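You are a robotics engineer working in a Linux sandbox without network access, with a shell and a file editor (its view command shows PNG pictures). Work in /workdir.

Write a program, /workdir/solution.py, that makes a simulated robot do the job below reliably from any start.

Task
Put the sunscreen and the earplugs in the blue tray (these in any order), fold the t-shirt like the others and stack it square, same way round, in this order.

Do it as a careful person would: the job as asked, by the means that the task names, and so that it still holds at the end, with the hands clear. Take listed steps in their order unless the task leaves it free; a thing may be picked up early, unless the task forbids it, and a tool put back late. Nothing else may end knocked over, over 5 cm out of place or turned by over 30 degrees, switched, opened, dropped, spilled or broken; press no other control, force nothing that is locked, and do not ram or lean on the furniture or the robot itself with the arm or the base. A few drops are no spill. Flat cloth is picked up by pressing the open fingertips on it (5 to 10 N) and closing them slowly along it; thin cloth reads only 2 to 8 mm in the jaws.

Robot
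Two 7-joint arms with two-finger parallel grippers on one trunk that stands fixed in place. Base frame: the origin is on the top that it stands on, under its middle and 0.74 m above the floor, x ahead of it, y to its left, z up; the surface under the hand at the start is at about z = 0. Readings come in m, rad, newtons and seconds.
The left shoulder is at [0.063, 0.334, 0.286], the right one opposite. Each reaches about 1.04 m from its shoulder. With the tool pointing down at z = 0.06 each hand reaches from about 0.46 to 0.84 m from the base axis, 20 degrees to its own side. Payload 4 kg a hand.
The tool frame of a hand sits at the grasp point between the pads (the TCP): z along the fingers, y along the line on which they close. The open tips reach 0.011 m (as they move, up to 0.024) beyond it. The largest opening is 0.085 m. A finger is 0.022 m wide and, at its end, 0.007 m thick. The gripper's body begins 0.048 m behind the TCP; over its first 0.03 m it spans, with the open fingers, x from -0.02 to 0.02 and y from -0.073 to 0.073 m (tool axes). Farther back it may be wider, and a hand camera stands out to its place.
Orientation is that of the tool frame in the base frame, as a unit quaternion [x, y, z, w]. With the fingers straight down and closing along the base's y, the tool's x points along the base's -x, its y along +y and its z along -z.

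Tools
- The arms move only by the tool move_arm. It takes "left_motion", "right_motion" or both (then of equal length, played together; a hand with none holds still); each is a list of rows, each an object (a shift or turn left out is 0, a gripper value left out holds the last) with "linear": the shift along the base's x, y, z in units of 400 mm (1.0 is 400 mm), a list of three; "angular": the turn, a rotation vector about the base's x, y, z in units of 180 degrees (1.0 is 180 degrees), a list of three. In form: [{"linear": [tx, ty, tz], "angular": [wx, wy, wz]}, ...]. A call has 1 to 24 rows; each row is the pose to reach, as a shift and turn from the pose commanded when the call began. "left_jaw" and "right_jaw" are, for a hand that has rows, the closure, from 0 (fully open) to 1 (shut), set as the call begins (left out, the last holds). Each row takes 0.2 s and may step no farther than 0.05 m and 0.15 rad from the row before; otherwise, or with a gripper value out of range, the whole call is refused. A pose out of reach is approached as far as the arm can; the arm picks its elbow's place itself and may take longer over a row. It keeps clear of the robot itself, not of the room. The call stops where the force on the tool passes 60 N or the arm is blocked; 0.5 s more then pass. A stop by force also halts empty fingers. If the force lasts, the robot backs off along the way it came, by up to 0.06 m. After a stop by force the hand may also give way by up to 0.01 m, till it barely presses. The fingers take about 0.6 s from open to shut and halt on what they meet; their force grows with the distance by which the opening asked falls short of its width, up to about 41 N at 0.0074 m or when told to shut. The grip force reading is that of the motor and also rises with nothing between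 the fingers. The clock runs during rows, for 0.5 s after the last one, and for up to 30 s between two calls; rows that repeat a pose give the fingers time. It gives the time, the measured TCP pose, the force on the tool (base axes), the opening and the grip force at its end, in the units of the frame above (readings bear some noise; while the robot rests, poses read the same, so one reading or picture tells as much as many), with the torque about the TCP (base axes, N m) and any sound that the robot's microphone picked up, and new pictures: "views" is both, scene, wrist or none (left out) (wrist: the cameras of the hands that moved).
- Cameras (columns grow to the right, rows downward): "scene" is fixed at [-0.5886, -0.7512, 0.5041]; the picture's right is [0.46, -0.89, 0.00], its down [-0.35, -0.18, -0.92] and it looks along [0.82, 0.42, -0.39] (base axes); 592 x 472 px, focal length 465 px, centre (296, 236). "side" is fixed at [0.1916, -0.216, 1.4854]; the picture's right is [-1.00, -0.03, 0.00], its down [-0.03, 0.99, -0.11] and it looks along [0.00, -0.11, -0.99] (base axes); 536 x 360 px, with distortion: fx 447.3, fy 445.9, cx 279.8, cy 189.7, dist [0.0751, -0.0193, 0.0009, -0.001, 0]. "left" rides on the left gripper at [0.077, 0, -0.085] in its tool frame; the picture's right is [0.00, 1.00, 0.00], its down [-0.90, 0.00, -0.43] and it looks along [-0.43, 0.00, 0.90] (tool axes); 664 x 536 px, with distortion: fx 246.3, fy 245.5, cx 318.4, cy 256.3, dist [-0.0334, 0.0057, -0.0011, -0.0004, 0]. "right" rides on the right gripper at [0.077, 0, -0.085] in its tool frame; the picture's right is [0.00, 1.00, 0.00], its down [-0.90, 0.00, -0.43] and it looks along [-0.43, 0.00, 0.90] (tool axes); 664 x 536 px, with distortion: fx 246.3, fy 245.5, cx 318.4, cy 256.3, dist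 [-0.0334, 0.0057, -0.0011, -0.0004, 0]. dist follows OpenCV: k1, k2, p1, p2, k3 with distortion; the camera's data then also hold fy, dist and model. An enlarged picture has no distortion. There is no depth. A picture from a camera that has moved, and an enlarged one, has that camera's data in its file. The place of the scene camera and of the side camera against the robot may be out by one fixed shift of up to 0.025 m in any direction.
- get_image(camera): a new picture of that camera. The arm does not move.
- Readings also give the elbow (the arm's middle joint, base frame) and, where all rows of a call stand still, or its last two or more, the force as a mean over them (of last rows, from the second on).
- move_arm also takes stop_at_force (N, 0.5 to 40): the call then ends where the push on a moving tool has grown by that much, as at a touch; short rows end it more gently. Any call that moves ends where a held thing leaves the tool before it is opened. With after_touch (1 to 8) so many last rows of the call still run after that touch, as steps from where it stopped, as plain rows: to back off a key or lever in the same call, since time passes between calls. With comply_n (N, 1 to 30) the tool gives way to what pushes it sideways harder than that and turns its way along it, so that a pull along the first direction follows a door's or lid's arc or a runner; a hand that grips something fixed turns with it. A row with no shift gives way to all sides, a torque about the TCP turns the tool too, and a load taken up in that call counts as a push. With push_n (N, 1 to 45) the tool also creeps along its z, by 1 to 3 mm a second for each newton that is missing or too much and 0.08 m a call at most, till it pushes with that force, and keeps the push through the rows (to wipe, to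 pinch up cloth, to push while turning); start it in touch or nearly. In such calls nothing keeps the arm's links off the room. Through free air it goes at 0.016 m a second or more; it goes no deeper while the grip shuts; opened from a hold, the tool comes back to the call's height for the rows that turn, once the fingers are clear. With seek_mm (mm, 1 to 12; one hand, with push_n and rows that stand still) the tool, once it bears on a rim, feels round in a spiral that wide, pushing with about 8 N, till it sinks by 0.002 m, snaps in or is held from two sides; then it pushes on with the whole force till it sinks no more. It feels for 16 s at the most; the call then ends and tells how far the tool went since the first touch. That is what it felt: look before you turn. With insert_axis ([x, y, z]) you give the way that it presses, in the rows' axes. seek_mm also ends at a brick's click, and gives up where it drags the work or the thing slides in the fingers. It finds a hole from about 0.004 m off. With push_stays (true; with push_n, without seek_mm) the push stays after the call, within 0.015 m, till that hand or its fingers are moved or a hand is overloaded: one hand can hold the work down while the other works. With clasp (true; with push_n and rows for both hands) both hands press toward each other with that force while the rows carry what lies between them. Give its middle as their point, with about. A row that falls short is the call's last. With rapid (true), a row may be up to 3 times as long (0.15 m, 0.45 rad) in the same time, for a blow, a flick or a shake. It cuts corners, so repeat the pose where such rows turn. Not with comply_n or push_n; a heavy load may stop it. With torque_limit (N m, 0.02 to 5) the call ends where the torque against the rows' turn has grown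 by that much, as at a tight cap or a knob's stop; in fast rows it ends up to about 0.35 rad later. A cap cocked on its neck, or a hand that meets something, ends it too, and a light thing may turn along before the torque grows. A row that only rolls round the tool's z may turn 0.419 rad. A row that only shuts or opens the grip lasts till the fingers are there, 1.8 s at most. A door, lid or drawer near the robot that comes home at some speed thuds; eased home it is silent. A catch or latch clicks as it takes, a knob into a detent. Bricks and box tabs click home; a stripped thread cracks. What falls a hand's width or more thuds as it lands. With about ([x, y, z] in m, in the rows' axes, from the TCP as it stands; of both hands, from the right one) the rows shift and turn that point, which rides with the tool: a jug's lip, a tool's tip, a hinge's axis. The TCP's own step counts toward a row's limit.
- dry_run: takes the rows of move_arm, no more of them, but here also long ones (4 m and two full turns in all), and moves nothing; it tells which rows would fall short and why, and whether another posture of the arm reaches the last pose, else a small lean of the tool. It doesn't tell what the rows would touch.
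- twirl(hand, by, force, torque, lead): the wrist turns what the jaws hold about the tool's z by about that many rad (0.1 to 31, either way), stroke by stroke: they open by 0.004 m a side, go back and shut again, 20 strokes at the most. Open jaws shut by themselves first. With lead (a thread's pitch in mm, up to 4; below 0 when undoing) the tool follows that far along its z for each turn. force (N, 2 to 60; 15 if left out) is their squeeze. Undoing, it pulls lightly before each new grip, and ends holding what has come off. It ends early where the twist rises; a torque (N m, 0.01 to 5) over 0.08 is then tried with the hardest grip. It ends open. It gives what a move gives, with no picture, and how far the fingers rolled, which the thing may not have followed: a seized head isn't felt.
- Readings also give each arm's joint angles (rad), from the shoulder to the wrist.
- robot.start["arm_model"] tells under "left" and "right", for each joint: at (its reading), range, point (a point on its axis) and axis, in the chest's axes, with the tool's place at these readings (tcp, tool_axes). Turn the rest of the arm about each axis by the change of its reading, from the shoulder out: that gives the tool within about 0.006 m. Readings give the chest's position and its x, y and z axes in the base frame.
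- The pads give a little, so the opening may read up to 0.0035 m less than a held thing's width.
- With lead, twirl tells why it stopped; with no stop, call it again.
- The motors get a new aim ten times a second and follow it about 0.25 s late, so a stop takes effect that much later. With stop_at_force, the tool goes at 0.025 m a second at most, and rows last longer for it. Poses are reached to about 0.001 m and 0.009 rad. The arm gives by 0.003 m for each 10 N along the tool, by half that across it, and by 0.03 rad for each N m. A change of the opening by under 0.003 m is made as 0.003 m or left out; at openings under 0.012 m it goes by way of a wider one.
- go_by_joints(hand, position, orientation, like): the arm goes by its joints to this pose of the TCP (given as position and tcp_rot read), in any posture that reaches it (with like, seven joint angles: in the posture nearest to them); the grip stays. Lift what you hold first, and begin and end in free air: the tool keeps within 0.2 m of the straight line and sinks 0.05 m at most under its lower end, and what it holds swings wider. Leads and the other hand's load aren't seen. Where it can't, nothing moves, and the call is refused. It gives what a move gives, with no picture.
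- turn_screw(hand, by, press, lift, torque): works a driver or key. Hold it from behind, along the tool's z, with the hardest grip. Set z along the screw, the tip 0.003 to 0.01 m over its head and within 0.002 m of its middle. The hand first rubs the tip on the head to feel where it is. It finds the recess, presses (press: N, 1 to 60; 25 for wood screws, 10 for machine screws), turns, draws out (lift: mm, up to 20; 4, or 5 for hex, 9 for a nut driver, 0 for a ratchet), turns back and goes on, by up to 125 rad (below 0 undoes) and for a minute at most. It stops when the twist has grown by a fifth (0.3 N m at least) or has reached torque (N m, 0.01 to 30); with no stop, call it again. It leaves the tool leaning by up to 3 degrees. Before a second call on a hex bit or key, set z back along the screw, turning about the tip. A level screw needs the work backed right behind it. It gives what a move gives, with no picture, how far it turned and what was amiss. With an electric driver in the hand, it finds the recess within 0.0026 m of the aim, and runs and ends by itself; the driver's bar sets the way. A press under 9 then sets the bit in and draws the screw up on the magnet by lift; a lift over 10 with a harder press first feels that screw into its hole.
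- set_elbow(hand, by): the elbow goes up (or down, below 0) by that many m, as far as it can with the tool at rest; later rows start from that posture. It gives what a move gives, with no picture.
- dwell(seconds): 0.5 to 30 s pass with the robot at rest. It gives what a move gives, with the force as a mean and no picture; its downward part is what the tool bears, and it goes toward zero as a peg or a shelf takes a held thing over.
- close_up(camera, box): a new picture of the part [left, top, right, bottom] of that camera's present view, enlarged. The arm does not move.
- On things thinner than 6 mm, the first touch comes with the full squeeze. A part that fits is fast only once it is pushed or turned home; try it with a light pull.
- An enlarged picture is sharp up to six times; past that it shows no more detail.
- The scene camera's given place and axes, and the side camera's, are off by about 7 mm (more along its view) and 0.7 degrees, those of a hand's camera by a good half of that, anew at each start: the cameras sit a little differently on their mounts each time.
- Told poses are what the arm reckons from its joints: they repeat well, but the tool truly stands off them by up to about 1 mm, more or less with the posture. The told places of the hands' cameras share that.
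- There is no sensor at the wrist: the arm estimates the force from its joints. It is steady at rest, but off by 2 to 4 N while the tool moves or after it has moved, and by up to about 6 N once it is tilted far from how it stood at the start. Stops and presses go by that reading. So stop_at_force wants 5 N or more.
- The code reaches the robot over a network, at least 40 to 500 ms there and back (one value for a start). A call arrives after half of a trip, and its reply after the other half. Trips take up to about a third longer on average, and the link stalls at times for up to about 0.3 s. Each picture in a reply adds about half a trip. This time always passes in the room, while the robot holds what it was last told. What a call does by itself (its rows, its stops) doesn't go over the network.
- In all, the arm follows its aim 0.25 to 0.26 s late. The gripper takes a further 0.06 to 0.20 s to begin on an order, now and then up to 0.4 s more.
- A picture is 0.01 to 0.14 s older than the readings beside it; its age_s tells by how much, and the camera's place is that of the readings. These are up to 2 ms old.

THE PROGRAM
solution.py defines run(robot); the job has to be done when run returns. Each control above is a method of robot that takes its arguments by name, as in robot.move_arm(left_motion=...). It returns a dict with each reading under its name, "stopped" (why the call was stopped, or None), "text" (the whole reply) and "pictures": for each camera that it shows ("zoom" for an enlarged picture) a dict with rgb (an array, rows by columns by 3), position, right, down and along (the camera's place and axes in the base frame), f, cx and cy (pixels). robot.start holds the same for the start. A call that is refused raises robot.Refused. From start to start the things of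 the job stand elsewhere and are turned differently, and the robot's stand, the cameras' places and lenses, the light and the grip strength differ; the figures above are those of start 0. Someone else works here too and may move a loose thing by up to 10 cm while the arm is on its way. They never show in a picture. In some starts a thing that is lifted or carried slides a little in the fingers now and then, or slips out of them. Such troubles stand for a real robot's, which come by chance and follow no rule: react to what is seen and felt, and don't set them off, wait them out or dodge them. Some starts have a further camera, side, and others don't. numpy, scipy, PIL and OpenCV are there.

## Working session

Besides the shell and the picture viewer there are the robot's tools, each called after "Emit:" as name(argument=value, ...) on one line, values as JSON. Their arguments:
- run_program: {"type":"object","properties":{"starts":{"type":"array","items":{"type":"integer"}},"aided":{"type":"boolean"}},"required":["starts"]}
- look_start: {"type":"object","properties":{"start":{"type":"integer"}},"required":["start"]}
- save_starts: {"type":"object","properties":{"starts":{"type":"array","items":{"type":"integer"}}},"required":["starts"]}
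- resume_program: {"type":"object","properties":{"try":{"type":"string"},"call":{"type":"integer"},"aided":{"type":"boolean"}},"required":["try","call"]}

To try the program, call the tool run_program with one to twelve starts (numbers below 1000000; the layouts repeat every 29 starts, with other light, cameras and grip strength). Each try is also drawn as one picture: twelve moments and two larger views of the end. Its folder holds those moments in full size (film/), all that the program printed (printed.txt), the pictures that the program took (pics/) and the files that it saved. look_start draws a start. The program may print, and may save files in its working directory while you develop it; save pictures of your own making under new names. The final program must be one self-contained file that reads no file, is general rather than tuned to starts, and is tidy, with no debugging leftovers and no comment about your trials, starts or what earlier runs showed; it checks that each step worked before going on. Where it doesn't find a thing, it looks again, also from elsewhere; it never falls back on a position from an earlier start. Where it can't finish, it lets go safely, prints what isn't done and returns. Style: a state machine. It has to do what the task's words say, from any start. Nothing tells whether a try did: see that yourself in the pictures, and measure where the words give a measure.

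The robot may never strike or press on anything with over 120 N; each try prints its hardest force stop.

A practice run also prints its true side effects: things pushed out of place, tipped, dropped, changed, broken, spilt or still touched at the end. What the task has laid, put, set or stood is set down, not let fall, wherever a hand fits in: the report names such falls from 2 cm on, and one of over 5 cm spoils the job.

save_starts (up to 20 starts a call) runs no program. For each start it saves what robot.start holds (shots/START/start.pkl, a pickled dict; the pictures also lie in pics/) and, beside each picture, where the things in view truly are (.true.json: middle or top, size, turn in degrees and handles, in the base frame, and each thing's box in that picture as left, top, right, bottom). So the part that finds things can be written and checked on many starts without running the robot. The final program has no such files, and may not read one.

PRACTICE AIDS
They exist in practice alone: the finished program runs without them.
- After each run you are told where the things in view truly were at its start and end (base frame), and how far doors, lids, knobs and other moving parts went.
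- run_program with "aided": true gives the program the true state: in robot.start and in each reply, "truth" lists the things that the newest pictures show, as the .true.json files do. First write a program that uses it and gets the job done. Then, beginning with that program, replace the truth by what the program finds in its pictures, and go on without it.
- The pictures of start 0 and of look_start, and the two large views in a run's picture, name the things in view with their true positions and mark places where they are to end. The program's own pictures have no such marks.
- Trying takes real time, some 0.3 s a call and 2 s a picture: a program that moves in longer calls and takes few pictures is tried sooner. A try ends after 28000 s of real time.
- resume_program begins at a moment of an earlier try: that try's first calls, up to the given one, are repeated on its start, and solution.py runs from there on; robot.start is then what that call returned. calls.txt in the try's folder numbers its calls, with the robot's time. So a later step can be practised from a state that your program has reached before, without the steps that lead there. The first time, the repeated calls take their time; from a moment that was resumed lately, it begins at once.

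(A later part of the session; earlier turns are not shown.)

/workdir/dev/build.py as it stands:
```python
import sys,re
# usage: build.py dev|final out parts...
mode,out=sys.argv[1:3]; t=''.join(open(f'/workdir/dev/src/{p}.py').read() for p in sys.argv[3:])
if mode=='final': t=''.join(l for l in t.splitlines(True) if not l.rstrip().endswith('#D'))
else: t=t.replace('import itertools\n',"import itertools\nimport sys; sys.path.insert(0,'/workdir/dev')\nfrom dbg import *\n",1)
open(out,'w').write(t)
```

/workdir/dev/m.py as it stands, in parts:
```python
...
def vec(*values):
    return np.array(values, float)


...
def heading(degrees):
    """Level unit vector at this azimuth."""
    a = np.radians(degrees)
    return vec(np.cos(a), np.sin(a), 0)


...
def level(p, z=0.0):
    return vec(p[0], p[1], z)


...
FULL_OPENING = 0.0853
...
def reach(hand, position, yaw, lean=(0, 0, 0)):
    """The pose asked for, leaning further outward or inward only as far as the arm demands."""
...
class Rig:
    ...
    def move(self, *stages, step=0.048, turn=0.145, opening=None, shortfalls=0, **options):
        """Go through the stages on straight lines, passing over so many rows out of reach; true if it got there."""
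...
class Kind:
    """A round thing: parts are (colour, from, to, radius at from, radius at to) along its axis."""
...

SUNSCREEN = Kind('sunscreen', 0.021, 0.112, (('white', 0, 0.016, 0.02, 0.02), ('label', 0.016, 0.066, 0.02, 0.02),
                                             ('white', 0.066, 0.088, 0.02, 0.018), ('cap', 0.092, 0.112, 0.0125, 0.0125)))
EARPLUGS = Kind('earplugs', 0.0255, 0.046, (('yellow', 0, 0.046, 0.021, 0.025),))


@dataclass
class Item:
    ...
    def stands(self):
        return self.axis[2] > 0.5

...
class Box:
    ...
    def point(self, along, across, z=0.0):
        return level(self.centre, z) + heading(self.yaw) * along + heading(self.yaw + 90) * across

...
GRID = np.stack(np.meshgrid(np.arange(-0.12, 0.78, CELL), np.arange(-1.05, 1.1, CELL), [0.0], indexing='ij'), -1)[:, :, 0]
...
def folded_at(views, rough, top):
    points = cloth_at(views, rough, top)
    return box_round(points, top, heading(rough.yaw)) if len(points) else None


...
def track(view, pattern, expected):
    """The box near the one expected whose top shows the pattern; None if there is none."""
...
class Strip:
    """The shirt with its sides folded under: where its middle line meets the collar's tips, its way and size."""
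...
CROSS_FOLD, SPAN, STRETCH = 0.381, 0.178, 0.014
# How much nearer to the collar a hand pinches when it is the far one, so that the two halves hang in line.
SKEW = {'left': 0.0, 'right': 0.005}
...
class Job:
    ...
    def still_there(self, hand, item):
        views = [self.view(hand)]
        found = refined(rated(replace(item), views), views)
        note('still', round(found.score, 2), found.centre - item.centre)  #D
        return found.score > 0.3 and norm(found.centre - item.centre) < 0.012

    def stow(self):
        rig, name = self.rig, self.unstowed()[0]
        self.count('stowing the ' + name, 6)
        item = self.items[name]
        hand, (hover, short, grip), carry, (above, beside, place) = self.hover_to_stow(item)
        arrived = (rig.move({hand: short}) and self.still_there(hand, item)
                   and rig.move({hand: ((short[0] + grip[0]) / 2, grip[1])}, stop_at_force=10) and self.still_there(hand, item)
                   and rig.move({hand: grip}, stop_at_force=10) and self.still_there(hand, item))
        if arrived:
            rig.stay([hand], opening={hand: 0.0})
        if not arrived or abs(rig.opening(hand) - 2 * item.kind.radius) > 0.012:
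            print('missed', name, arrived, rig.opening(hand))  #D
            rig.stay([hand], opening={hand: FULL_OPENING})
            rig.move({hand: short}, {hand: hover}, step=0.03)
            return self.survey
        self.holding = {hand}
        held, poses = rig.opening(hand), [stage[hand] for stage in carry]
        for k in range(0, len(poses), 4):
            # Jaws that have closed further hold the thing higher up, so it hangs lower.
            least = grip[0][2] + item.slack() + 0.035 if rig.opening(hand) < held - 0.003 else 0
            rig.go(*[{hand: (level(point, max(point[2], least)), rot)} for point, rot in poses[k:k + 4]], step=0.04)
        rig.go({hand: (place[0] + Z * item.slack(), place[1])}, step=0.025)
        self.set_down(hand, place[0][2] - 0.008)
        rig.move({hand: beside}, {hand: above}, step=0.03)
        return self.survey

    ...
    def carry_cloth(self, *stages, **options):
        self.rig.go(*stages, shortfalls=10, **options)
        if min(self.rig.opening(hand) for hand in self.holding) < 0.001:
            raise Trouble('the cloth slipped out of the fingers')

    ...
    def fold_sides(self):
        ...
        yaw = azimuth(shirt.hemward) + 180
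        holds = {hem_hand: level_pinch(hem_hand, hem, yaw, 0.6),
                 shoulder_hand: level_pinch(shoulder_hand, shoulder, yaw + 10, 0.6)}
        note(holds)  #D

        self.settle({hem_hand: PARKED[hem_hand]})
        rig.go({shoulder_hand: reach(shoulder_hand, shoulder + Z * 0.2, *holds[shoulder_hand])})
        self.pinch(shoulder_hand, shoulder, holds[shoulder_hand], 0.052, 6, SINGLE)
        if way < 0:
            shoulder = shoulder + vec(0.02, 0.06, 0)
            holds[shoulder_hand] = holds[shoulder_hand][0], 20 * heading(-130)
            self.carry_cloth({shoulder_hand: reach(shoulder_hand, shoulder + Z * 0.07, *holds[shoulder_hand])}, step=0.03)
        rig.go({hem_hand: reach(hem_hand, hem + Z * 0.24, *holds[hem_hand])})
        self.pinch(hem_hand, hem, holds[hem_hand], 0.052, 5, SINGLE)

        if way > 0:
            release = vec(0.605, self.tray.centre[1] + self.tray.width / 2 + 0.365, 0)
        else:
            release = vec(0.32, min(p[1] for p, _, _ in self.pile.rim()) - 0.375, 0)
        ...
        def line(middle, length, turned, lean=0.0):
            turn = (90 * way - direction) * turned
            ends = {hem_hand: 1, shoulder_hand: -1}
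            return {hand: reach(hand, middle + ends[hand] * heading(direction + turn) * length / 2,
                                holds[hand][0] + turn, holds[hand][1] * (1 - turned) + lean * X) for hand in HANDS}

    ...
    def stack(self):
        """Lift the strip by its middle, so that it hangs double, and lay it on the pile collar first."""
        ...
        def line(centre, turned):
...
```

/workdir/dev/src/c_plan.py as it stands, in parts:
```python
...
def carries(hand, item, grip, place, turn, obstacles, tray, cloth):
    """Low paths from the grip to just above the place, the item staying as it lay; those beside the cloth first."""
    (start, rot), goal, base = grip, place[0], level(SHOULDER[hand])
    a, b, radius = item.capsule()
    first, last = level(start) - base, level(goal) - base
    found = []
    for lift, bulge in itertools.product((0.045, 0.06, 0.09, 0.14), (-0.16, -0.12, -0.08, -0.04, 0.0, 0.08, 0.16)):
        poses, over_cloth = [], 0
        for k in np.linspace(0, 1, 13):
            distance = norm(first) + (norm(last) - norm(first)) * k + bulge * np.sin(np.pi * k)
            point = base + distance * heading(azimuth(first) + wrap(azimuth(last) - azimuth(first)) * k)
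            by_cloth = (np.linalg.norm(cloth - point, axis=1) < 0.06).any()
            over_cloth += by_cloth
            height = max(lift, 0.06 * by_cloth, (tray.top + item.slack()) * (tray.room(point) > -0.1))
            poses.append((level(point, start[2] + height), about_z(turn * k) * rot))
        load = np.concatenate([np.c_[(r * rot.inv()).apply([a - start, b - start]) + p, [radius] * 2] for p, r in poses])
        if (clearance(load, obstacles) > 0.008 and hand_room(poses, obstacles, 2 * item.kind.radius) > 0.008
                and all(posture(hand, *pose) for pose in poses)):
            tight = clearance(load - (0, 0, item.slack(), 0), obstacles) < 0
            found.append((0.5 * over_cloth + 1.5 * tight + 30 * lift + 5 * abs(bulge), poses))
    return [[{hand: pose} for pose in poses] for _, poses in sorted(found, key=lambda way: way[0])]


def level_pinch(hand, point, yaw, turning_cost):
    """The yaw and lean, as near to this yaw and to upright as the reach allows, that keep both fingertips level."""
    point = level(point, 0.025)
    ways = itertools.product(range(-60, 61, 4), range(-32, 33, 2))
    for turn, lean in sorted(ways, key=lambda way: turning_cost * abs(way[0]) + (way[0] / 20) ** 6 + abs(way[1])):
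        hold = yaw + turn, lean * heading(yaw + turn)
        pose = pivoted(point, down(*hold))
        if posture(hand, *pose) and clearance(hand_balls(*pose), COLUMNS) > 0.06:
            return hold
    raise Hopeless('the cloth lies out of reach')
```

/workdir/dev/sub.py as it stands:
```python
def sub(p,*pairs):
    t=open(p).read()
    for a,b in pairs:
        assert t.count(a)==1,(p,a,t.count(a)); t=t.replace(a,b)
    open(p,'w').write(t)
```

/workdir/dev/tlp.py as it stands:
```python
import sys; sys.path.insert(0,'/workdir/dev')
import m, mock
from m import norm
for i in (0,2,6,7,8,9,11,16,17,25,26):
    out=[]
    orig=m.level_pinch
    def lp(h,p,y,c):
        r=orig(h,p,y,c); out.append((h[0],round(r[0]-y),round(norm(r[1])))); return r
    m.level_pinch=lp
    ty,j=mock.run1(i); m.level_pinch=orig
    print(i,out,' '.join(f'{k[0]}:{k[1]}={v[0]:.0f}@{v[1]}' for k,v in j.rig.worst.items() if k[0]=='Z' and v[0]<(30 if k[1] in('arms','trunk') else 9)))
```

```bash
cd /workdir/dev; python - <<'E'
from sub import sub
sub('src/c_plan.py',
("""    ways = itertools.product(range(-60, 61, 4), range(-32, 33, 2))
    for turn, lean in sorted(ways, key=lambda way: turning_cost * abs(way[0]) + (way[0] / 20) ** 6 + abs(way[1])):
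""","""    ways = itertools.product(range(-60, 61, 4), range(-32, 33, 2))
    for turn, lean in sorted(ways, key=lambda way: (abs(way[0]) > 28, turning_cost * abs(way[0]) + abs(way[1]))):
"""))
E
python build.py dev m.py a_base b_see c_plan d_job; python tlp.py; python build.py dev ../solution.py a_base b_see c_plan d_job; cat var.py
```

```text
0 [('r', 0, 0), ('l', 28, 10), ('l', 0, 12)] 
2 [('l', 0, 8), ('r', 0, 0), ('r', 0, 0)] 
6 [('l', 0, 12), ('r', 0, 0), ('r', 0, 0)] 
7 [('r', 0, 0), ('l', 0, 0), ('l', 0, 4)] 
8 [('r', 0, 0), ('l', 0, 6), ('l', 0, 6)] 
9 [('r', 0, 0), ('l', 24, 18), ('l', 0, 10)] 
11 [('r', 0, 0), ('l', 12, 8), ('l', 0, 8)] 
16 [('r', 0, 0), ('l', 20, 14), ('l', 0, 16)] 
17 [('r', 0, 0), ('l', 12, 6), ('l', 0, 10)] 
25 [('r', 0, 0), ('l', 28, 24), ('l', 0, 32)] Z:lq6=7@17
26 [('r', 0, 0), ('l', 0, 0), ('l', 0, 6)] 
def choose(job,G):
    return 0
```

Emit:
run_program(starts=[808,837,866,792], aided=true)

```text
start 808: the program ran to its end; ended at 318 s after 177 calls; force stops 0; side effects: none; picture: runs/031_start808/film.png
truly, at the start (base frame, m): sunscreen middle [0.072, -0.633, 0.056], turned -28.0 degrees; blue tray top [0.39, -0.78, 0.004], turned 90.0 degrees; earplugs middle [0.072, -0.723, 0.023], turned 24.0 degrees; orange t-shirt middle [0.375, -0.318, 0.011], its own corners (two of the hem, then the upper outer ends) [[0.613, -0.593, 0.002], [0.573, -0.117, 0.001], [0.246, 0.044, 0.009], [0.304, -0.644, 0.001]], the middle of its top edge [0.177, -0.292, 0.002], 65% lying open; blue tray middle [0.39, -0.78, 0.02], turned 90.0 degrees
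truly, at the end (base frame, m): sunscreen middle [0.335, -0.804, 0.06], turned 2.0 degrees; blue tray top [0.39, -0.78, 0.004], turned 90.0 degrees; earplugs middle [0.445, -0.781, 0.027], turned 99.0 degrees; orange t-shirt middle [0.361, 0.24, 0.052], its own corners (two of the hem, then the upper outer ends) [[0.26, 0.167, 0.043], [0.236, 0.284, 0.049], [0.253, 0.227, 0.043], [0.256, 0.245, 0.061]], the middle of its top edge [0.174, 0.212, 0.041], 30% lying open; folded orange t-shirt middle [0.339, 0.236, 0.029], turned 95.0 degrees; folded orange t-shirt middle [0.343, 0.242, 0.01], turned 92.0 degrees; blue tray middle [0.39, -0.78, 0.02], turned 90.0 degrees; padlock middle [0.03, -0.52, 0.008], turned -93.0 degrees
pinch left 6.0 4.9
pinch right 5.0 3.8
held [2.8, 3.8]
strip [0.688 0.272]
pinch left 9.1 7.3
pinch right 8.0 6.6
held [7.7, 6.3]
edges [  2 -57  18 -71]
edges [  3 -57   8 -30]
edges [  3 -58   7 -28]
stack (array([-0.002,  0.004]), np.float64(4.0)) [-0.006 -0.002  0.378  0.294  0.06 ]
Done.

start 837: the program ran to its end; ended at 309 s after 177 calls; force stops 0; side effects: none; picture: runs/031_start837/film.png
truly, at the start (base frame, m): sunscreen middle [0.072, -0.633, 0.056], turned -28.0 degrees; blue tray top [0.39, -0.78, 0.004], turned 90.0 degrees; earplugs middle [0.072, -0.723, 0.023], turned 24.0 degrees; orange t-shirt middle [0.375, -0.318, 0.011], its own corners (two of the hem, then the upper outer ends) [[0.613, -0.593, 0.002], [0.573, -0.117, 0.001], [0.246, 0.044, 0.009], [0.304, -0.644, 0.001]], the middle of its top edge [0.177, -0.292, 0.002], 65% lying open; folded orange t-shirt middle [0.338, 0.236, 0.029], turned 95.0 degrees; blue tray middle [0.39, -0.78, 0.02], turned 90.0 degrees; folded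 orange t-shirt middle [0.343, 0.242, 0.01], turned 92.0 degrees
truly, at the end (base frame, m): sunscreen middle [0.334, -0.807, 0.06], turned 2.0 degrees; blue tray top [0.39, -0.78, 0.004], turned 90.0 degrees; earplugs middle [0.444, -0.784, 0.027], turned 99.0 degrees; orange t-shirt middle [0.363, 0.237, 0.053], its own corners (two of the hem, then the upper outer ends) [[0.251, 0.143, 0.05], [0.227, 0.297, 0.044], [0.256, 0.228, 0.046], [0.267, 0.202, 0.06]], the middle of its top edge [0.182, 0.209, 0.041], 29% lying open; folded orange t-shirt middle [0.339, 0.236, 0.029], turned 95.0 degrees; folded orange t-shirt middle [0.343, 0.242, 0.01], turned 92.0 degrees; blue tray middle [0.39, -0.78, 0.02], turned 90.0 degrees; padlock middle [0.03, -0.52, 0.008], turned -93.0 degrees
pinch left 6.0 3.6
pinch right 5.4 3.6
held [3.2, 3.6]
strip [0.693 0.27 ]
pinch left 9.4 5.8
pinch right 8.1 6.8
held [6.1, 7.2]
edges [  1 -56  17 -60]
edges [  1 -56   7  -1]
edges [  0 -54   8   1]
stack (array([0.006, 0.005]), np.float64(5.0)) [ 0.001 -0.004  0.374  0.291  0.068]
Done.

start 866: the program ran to its end; ended at 327 s after 177 calls; force stops 0; side effects: none; picture: runs/031_start866/film.png
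truly, at the start (base frame, m): sunscreen middle [0.072, -0.633, 0.056], turned -28.0 degrees; blue tray top [0.39, -0.78, 0.004], turned 90.0 degrees; earplugs middle [0.072, -0.723, 0.023], turned 24.0 degrees; orange t-shirt middle [0.375, -0.318, 0.011], its own corners (two of the hem, then the upper outer ends) [[0.613, -0.593, 0.002], [0.573, -0.117, 0.001], [0.246, 0.044, 0.009], [0.304, -0.644, 0.001]], the middle of its top edge [0.177, -0.292, 0.002], 65% lying open; blue tray middle [0.39, -0.78, 0.02], turned 90.0 degrees
truly, at the end (base frame, m): sunscreen middle [0.334, -0.806, 0.06], turned 2.0 degrees; blue tray top [0.39, -0.78, 0.004], turned 90.0 degrees; earplugs middle [0.444, -0.785, 0.027], turned 100.0 degrees; orange t-shirt middle [0.361, 0.237, 0.054], its own corners (two of the hem, then the upper outer ends) [[0.25, 0.151, 0.044], [0.252, 0.269, 0.051], [0.261, 0.24, 0.048], [0.247, 0.218, 0.053]], the middle of its top edge [0.173, 0.232, 0.041], 29% lying open; folded orange t-shirt middle [0.339, 0.236, 0.029], turned 95.0 degrees; folded orange t-shirt middle [0.343, 0.242, 0.01], turned 92.0 degrees; blue tray middle [0.39, -0.78, 0.02], turned 90.0 degrees; padlock middle [0.03, -0.52, 0.008], turned -93.0 degrees
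pinch left 6.3 4.1
pinch right 5.0 4.1
held [4.1, 4.3]
strip [0.69  0.276]
pinch left 11.0 6.7
pinch right 8.5 7.6
held [5.1, 8.1]
edges [  -5 -158   19  -90]
edges [  -5 -159    9  -73]
edges [  -5 -158    9  -78]
stack (array([-0.002,  0.014]), np.float64(1.0)) [-0.009 -0.012  0.37   0.287  0.062]
Done.

start 792: the program ran to its end; ended at 331 s after 179 calls; force stops 0; side effects: none; picture: runs/031_start792/film.png
truly, at the start (base frame, m): sunscreen middle [0.12, -0.036, 0.056], turned 177.0 degrees; blue tray top [0.44, -0.73, 0.004], turned 90.0 degrees; earplugs middle [0.13, -0.666, 0.023], turned -28.0 degrees; orange t-shirt middle [0.413, -0.283, 0.011], its own corners (two of the hem, then the upper outer ends) [[0.652, -0.558, 0.002], [0.61, -0.082, 0.001], [0.284, 0.079, 0.009], [0.343, -0.609, 0.001]], the middle of its top edge [0.215, -0.257, 0.002], 65% lying open; blue tray middle [0.44, -0.73, 0.02], turned 90.0 degrees
truly, at the end (base frame, m): sunscreen middle [0.381, -0.759, 0.06], turned 57.0 degrees; blue tray top [0.44, -0.73, 0.004], turned 90.0 degrees; earplugs middle [0.493, -0.731, 0.027], turned 31.0 degrees; orange t-shirt middle [0.398, 0.329, 0.053], its own corners (two of the hem, then the upper outer ends) [[0.291, 0.23, 0.05], [0.295, 0.356, 0.048], [0.292, 0.321, 0.053], [0.309, 0.344, 0.068]], the middle of its top edge [0.211, 0.308, 0.041], 29% lying open; folded orange t-shirt middle [0.372, 0.324, 0.029], turned 94.0 degrees; folded orange t-shirt middle [0.377, 0.33, 0.01], turned 91.0 degrees; blue tray middle [0.44, -0.73, 0.02], turned 90.0 degrees; padlock middle [0.08, -0.47, 0.008], turned -93.0 degrees
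pinch left 6.2 3.3
pinch right 5.0 5.3
held [3.3, 3.5]
strip [0.691 0.268]
pinch left 9.4 6.4
pinch right 8.9 7.9
held [5.9, 7.3]
edges [ 11 -88  13 -81]
edges [  3  38   4 -29]
edges [  3  37   4 -28]
stack (array([0.004, 0.002]), np.float64(2.0)) [ 0.001 -0.     0.371  0.291  0.062]
Done.
```

```bash
cd /workdir/dev; python tq.py 031 4 0.0010
```

```text
792 shL [-149, 140, 46] shR [-142, -136, 54] fL [188, 128, 53] fR [190, -135, 62] top 0.08 neck [-162.   -5.] 
808 shL [-162, 143, 44] shR [-141, -133, 55] fL [173, 140, 50] fR [187, -133, 59] top 0.08 neck [-166.  -10.] 
837 shL [-158, 142, 40] shR [-133, -138, 51] fL [184, 132, 54] fR [194, -127, 57] top 0.082 neck [-159.  -13.] 
866 shL [-164, 137, 46] shR [-138, -142, 47] fL [176, 139, 46] fR [182, -133, 58] top 0.084 neck [-166.   10.] 
```

View /workdir/dev/o.png

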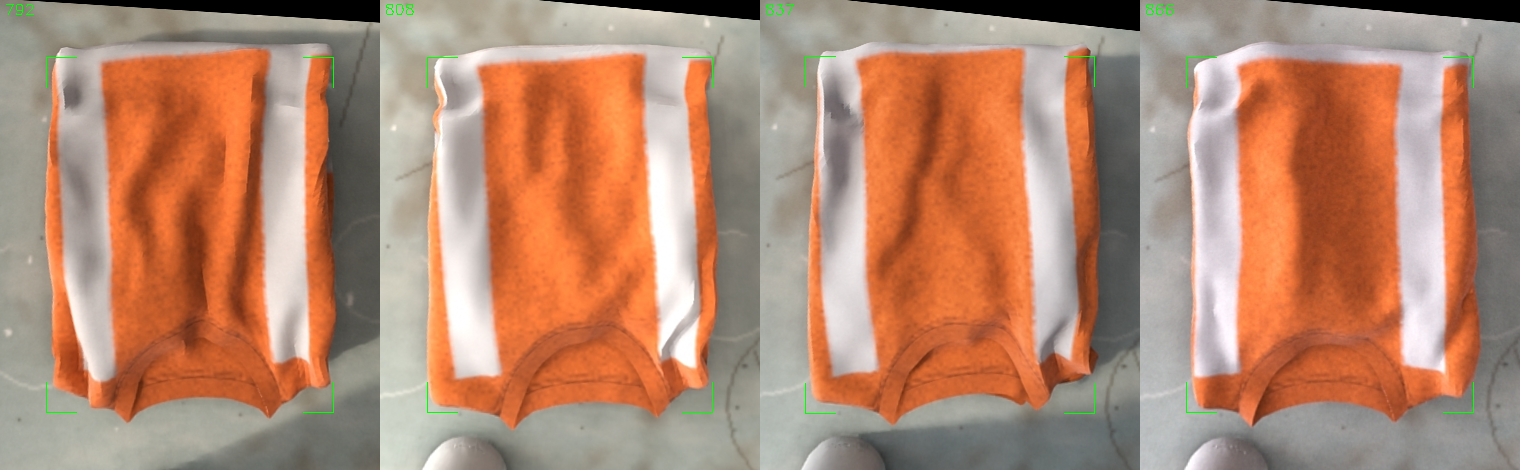

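```bash
cd /workdir/dev; python build.py final /workdir/dev/final.py a_base b_see c_plan d_job; cat > lint.py <<'E'
import ast,sys,builtins,symtable,re
t=open(sys.argv[1]).read(); tree=ast.parse(t)
top=symtable.symtable(t,'x','exec'); G={s.get_name() for s in top.get_symbols() if s.is_assigned() or s.is_imported() or s.is_namespace()}
def walk(tb,path):
    for s in tb.get_symbols():
        if s.is_referenced() and s.is_global() and s.get_name() not in G and not hasattr(builtins,s.get_name()): print('undefined',path,s.get_name())
    for c in tb.get_children(): walk(c,path+'.'+c.get_name())
walk(top,'')
loads=[n.id for n in ast.walk(tree) if isinstance(n,ast.Name) and isinstance(n.ctx,ast.Load)]; attrs=[n.attr for n in ast.walk(tree) if isinstance(n,ast.Attribute) and isinstance(n.ctx,ast.Load)]
print('unused globals',[g for g in G if g not in loads])
for n in ast.walk(tree):
    if isinstance(n,ast.ClassDef):
        print(n.name,'unused methods',[f.name for f in n.body if isinstance(f,ast.FunctionDef) and f.name not in attrs and not f.name.startswith('__')])
    if isinstance(n,ast.FunctionDef):
        L={x.id for x in ast.walk(n) if isinstance(x,ast.Name) and isinstance(x.ctx,ast.Load)}
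        S={x.id for x in ast.walk(n) if isinstance(x,ast.Name) and isinstance(x.ctx,ast.Store)}|{a.arg for a in n.args.args}
        u=[s for s in S-L if s not in('_','self')]
        if u: print('unused in',n.name,u)
print('unused attrs',{n.attr for n in ast.walk(tree) if isinstance(n,ast.Attribute) and isinstance(n.ctx,ast.Store)}-set(attrs))
print('long',[(i+1,len(l)) for i,l in enumerate(t.splitlines()) if len(l)>120])
print(len(t.splitlines()),'lines', re.findall(r'.*(?:print|open\(|truth|pickle).*',t))
E
python lint.py final.py; sed -n '/^def find_collar/,/^def cloth_level/p' final.py
```

```text
unused globals ['run']
Trouble unused methods []
Hopeless unused methods []
Rig unused methods []
Kind unused methods []
Item unused methods []
Box unused methods []
View unused methods []
Shirt unused methods []
Strip unused methods []
Job unused methods []
unused attrs set()
long [(184, 121), (249, 122), (307, 122), (406, 124), (502, 127), (665, 127), (720, 121), (751, 121), (867, 121), (904, 127), (992, 122), (1126, 124), (1162, 121)]
1232 lines ["        print('Trouble: %s.' % why)", "            print('Trouble: %s.' % refusal)", "        print('Not done: %s.' % '; '.join(undone) if undone else 'Done.')"]
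def find_collar(points, toward):
    """Midway between the collar's tips, at the end of the cloth that lies toward this side; None if they don't show."""
    found = []
    for a, b in corners_of(points, 0.0025):
        along, middle = unit(b - a), (a + b) / 2
        if 0.11 < norm(b - a) < 0.19 and abs(along @ toward) < 0.3 and middle @ toward > (points @ toward).max() - 0.03:
            offsets = points - middle
            if np.linalg.norm(offsets[np.abs(offsets @ along) < 0.03], axis=1).min() > 0.005:
                found.append(middle)
    return min(found, key=lambda middle: abs(np.cross(toward, middle - points.mean(0))[2]), default=None)


def cloth_level(views, points):
```

```bash
cd /workdir/dev; awk 'length>120 {print FILENAME": "FNR": "$0}' src/[abcd]_*.py | grep -v '#D$'
```

```text
src/a_base.py: 185:         jaws = {hand + '_jaw': float(np.clip(1 - width / FULL_OPENING, 0, 1)) for hand, width in (opening or {}).items()}
src/b_see.py: 15:                                              ('white', 0.066, 0.088, 0.02, 0.018), ('cap', 0.092, 0.112, 0.0125, 0.0125)))
src/b_see.py: 73: GRID = np.stack(np.meshgrid(np.arange(-0.12, 0.78, CELL), np.arange(-1.05, 1.1, CELL), [0.0], indexing='ij'), -1)[:, :, 0]
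src/b_see.py: 172:             pairs.append((GRID[row, column], GRID[row, column] + CELL * vec(i - search + peak[0], j - search + peak[1], 0)))
src/b_see.py: 271:     return max((item for item in best if item.score > least), key=lambda item: item.score + 0.04 * item.stands(), default=None)
src/b_see.py: 437:     return Strip(box.point(start, offset + slope * start), heading(box.yaw + np.degrees(slope)), box.length / 2 - start, width)
src/c_plan.py: 55:     for along, across, turn in itertools.product((-0.055, -0.03, 0.03, 0.055), (-0.025, 0, 0.025), range(-165, 166, 15)):
src/c_plan.py: 86:         load = np.concatenate([np.c_[(r * rot.inv()).apply([a - start, b - start]) + p, [radius] * 2] for p, r in poses])
src/d_job.py: 100:             missing = [name for name, thing in dict(self.items, tray=self.tray, pile=self.pile).items() if thing is None]
src/d_job.py: 141:                    and rig.move({hand: ((short[0] + grip[0]) / 2, grip[1])}, stop_at_force=10) and self.still_there(hand, item)
src/d_job.py: 234:             self.carry_cloth({shoulder_hand: reach(shoulder_hand, shoulder + Z * 0.07, *holds[shoulder_hand])}, step=0.03)
src/d_job.py: 372:                          *[line(end - ahead * short + Z * z, 1) for short, z in ((0.19, 0.194), (0.06, 0.074), (0, 0.038))],
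src/d_job.py: 411:         shirt, outline = track(view, self.pattern, replace(pile, top=top)), folded_at([view], pile, (top + pile.top) / 2)
```

```bash
cd /workdir/dev; python - <<'E'
from sub import sub
sub('src/a_base.py',
("""        jaws = {hand + '_jaw': float(np.clip(1 - width / FULL_OPENING, 0, 1)) for hand, width in (opening or {}).items()}
""","""        jaws = {hand + '_jaw': float(np.clip(1 - width / FULL_OPENING, 0, 1))
                for hand, width in (opening or {}).items()}
"""))
sub('src/b_see.py',
("""SUNSCREEN = Kind('sunscreen', 0.021, 0.112, (('white', 0, 0.016, 0.02, 0.02), ('label', 0.016, 0.066, 0.02, 0.02),
                                             ('white', 0.066, 0.088, 0.02, 0.018), ('cap', 0.092, 0.112, 0.0125, 0.0125)))
""","""SUNSCREEN = Kind('sunscreen', 0.021, 0.112, (('white', 0, 0.016, 0.02, 0.02),
                                             ('label', 0.016, 0.066, 0.02, 0.02),
                                             ('white', 0.066, 0.088, 0.02, 0.018),
                                             ('cap', 0.092, 0.112, 0.0125, 0.0125)))
"""),
("""GRID = np.stack(np.meshgrid(np.arange(-0.12, 0.78, CELL), np.arange(-1.05, 1.1, CELL), [0.0], indexing='ij'), -1)[:, :, 0]
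""","""GRID = np.dstack(np.meshgrid(np.arange(-0.12, 0.78, CELL), np.arange(-1.05, 1.1, CELL), [0.0], indexing='ij'))
"""),
("""            pairs.append((GRID[row, column], GRID[row, column] + CELL * vec(i - search + peak[0], j - search + peak[1], 0)))
""","""            shift = CELL * vec(i - search + peak[0], j - search + peak[1], 0)
            pairs.append((GRID[row, column], GRID[row, column] + shift))
"""),
("""    return max((item for item in best if item.score > least), key=lambda item: item.score + 0.04 * item.stands(), default=None)
""","""    good = [item for item in best if item.score > least]
    return max(good, key=lambda item: item.score + 0.04 * item.stands(), default=None)
"""),
("""    return Strip(box.point(start, offset + slope * start), heading(box.yaw + np.degrees(slope)), box.length / 2 - start, width)
""","""    collar = box.point(start, offset + slope * start)
    return Strip(collar, heading(box.yaw + np.degrees(slope)), box.length / 2 - start, width)
"""))
sub('src/c_plan.py',
("""    found = []
    for along, across, turn in itertools.product((-0.055, -0.03, 0.03, 0.055), (-0.025, 0, 0.025), range(-165, 166, 15)):
""","""    ways = itertools.product((-0.055, -0.03, 0.03, 0.055), (-0.025, 0, 0.025), range(-165, 166, 15))
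    found = []
    for along, across, turn in ways:
"""),
("""        load = np.concatenate([np.c_[(r * rot.inv()).apply([a - start, b - start]) + p, [radius] * 2] for p, r in poses])
""","""        load = np.concatenate([np.c_[r.apply(ends) + p, [radius] * 2] for p, r in poses])
"""),
("""    first, last = level(start) - base, level(goal) - base
""","""    ends = rot.inv().apply([a - start, b - start])
    first, last = level(start) - base, level(goal) - base
"""))
sub('src/d_job.py',
("""            missing = [name for name, thing in dict(self.items, tray=self.tray, pile=self.pile).items() if thing is None]
""","""            things = dict(self.items, tray=self.tray, pile=self.pile)
            missing = [name for name, thing in things.items() if thing is None]
"""),
("""        arrived = (rig.move({hand: short}) and self.still_there(hand, item)
                   and rig.move({hand: ((short[0] + grip[0]) / 2, grip[1])}, stop_at_force=10) and self.still_there(hand, item)
""","""        halfway = (short[0] + grip[0]) / 2, grip[1]
        arrived = (rig.move({hand: short}) and self.still_there(hand, item)
                   and rig.move({hand: halfway}, stop_at_force=10) and self.still_there(hand, item)
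"""),
("""            self.carry_cloth({shoulder_hand: reach(shoulder_hand, shoulder + Z * 0.07, *holds[shoulder_hand])}, step=0.03)
""","""            raised = reach(shoulder_hand, shoulder + Z * 0.07, *holds[shoulder_hand])
            self.carry_cloth({shoulder_hand: raised}, step=0.03)
"""),
("""        if way < 0:
            shoulder =""","""        if way < 0:
            # Make room for the other arm.
            shoulder ="""),
("""                         *[line(end - ahead * short + Z * z, 1) for short, z in ((0.19, 0.194), (0.06, 0.074), (0, 0.038))],
                         step=0.03)
""","""                         *[line(end - ahead * short + Z * z, 1) for short, z in LAYING], step=0.03)
"""),
("""# How much nearer to the collar""","""# Laying the doubled shirt on the pile: how far the hands are short of the pile's end, and how high over it.
LAYING = ((0.19, 0.194), (0.06, 0.074), (0.0, 0.038))
# How much nearer to the collar"""),
("""        shirt, outline = track(view, self.pattern, replace(pile, top=top)), folded_at([view], pile, (top + pile.top) / 2)
""","""        shirt = track(view, self.pattern, replace(pile, top=top))
        outline = folded_at([view], pile, (top + pile.top) / 2)
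"""))
E
python - <<'E'
import numpy as np
CELL=.002
a=np.stack(np.meshgrid(np.arange(-0.12, 0.78, CELL), np.arange(-1.05, 1.1, CELL), [0.0], indexing='ij'), -1)[:, :, 0]
b=np.dstack(np.meshgrid(np.arange(-0.12, 0.78, CELL), np.arange(-1.05, 1.1, CELL), [0.0], indexing='ij'))
print(a.shape,b.shape,(a==b).all())
E
python build.py final final.py a_base b_see c_plan d_job; python lint.py final.py | tail -3; grep -n "Make room" -A5 src/d_job.py; python build.py dev m.py a_base b_see c_plan d_job; python mock.py "{}" 0 1 25
```

```text
(450, 1076, 3) (450, 1076, 3) True
unused attrs set()
long []
1246 lines ["        print('Trouble: %s.' % why)", "            print('Trouble: %s.' % refusal)", "        print('Not done: %s.' % '; '.join(undone) if undone else 'Done.')"]
236:            # Make room for the other arm.
237-            shoulder = shoulder + vec(0.02, 0.06, 0)
238-            holds[shoulder_hand] = holds[shoulder_hand][0], 20 * heading(-130)
239-            raised = reach(shoulder_hand, shoulder + Z * 0.07, *holds[shoulder_hand])
240-            self.carry_cloth({shoulder_hand: raised}, step=0.03)
241-        rig.go({hem_hand: reach(hem_hand, hem + Z * 0.24, *holds[hem_hand])})
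0 -0.73 182/0 220/20 180/12 | S:lq6=2@53 S:rq4=4@38
1 -0.33 185/0 195/0 180/0 | S:lq6=7@55 S:arms=17@56 S:reach r=-1@55 S:reach l=-1@59
25 -0.78 185/0 223/20 180/32 | Z:lq6=7@17 S:lq6=-2@53 S:rq4=4@38 T:lq4=3@61
```

```bash
cd /workdir/dev; cp final.py ../solution.py; cp -r src src_032; ls /workdir/runs/031_start792 /workdir/runs/031_start792/film; ls /workdir/runs/031_start792/pics | tail -32 | tr '\n' ' '; tail -22 /workdir/runs/031_start792/calls.txt | cut -c1-150; cat cam.py | head -40
```

```text
/workdir/runs/031_start792:
calls.txt
film
film.png
log.txt
pics
printed.txt
solution.py
stack1.pkl
stack2.pkl

/workdir/runs/031_start792/film:
00_0s.png
01_22s.png
02_58s.png
03_69s.png
04_93s.png
05_121s.png
06_145s.png
07_178s.png
08_211s.png
09_236s.png
10_282s.png
11_331s.png
176_left.json 176_left.png 177_zoom.json 177_zoom.png 185_left.json 185_left.png 187_left.json 187_left.png 189_left.json 189_left.png 191_left.json 191_left.png 192_zoom.json 192_zoom.png 194_left.json 194_left.png 199_left.json 199_left.png 200_right.json 200_right.png 202_left.json 202_left.png 203_right.json 203_right.png 205_left.json 205_left.png 206_right.json 206_right.png 208_left.json 208_left.png 209_right.json 209_right.png 158 304.9 s get_image
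159 307.3 s move_arm
160 307.4 s get_image
161 309.4 s move_arm
162 309.4 s get_image
163 311.4 s close_up
164 312.2 s move_arm
165 312.3 s get_image
166 316.7 s go_by_joints
167 319.6 s go_by_joints
168 320.9 s move_arm
169 320.9 s get_image
170 321.1 s get_image
171 323.5 s move_arm
172 323.6 s get_image
173 323.7 s get_image
174 326.5 s move_arm
175 326.5 s get_image
176 326.7 s get_image
177 330.6 s move_arm
178 330.7 s get_image
179 330.9 s get_image
import numpy as np, cv2, json, pickle
def project(pic, P):
    P=np.asarray(P,float)
    d=P-np.asarray(pic['position'])
    z=d@np.asarray(pic['along']); zz=np.where(z>1e-3,z,1e-3)
    x=d@np.asarray(pic['right'])/zz; y=d@np.asarray(pic['down'])/zz
    r2=x*x+y*y
    ok=(z>1e-3)&(r2<4.0)
    if pic.get('dist') is not None:
        k1,k2,p1,p2,k3=pic['dist']
        g=1+k1*r2+k2*r2*r2+k3*r2**3
        x,y=x*g+2*p1*x*y+p2*(r2+2*x*x), y*g+p1*(r2+2*y*y)+2*p2*x*y
    u=pic['f']*x+pic['cx']; v=pic.get('fy',pic['f'])*y+pic['cy']
    return np.where(ok,u,-1e3),np.where(ok,v,-1e3)
def ortho(pic,x0,x1,y0,y1,res=0.001,z=0.0,grid=True):
    # rows: x from x1 (top) to x0 ; cols: y from y1 (left) to y0
    xs=np.arange(x1,x0,-res); ys=np.arange(y1,y0,-res)
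    X,Y=np.meshgrid(xs,ys,indexing='ij')
    u,v=project(pic,np.stack([X,Y,np.full_like(X,z)],-1))
    im=cv2.remap(np.ascontiguousarray(pic['rgb'][:,:,::-1]),u.astype(np.float32),v.astype(np.float32),cv2.INTER_LINEAR)
    if grid: drawgrid(im,x0,x1,y0,y1,res)
    return im
def drawgrid(im,x0,x1,y0,y1,res):
    for x in np.arange(np.ceil(x0*10)/10,x1,0.1):
        for y in np.arange(np.ceil(y0*10)/10,y1,0.1):
            cv2.drawMarker(im,(int(round((y1-y)/res)),int(round((x1-x)/res))),(0,255,0),cv2.MARKER_CROSS,7,1)
        cv2.putText(im,'%.1f'%x,(0,int((x1-x)/res)+4),0,0.4,(255,255,0),1)
    for y in np.arange(np.ceil(y0*10)/10,y1,0.1):
        cv2.putText(im,'%.1f'%y,(int((y1-y)/res)-12,12),0,0.4,(255,255,0),1)
def start(i): return pickle.load(open(f'/workdir/shots/{i}/start.pkl','rb'))
def truth(i):
    import glob
    d={}
    for f in glob.glob(f'/workdir/shots/{i}/pics/*.true.json'):
        for t in json.load(open(f))['things']:
            if 'centre' in t: d[t['name']]=t
    return d
def loadpic(path):
    p=json.load(open(path[:-4]+'.json')); p['rgb']=cv2.imread(path)[:,:,::-1].copy(); return p
```

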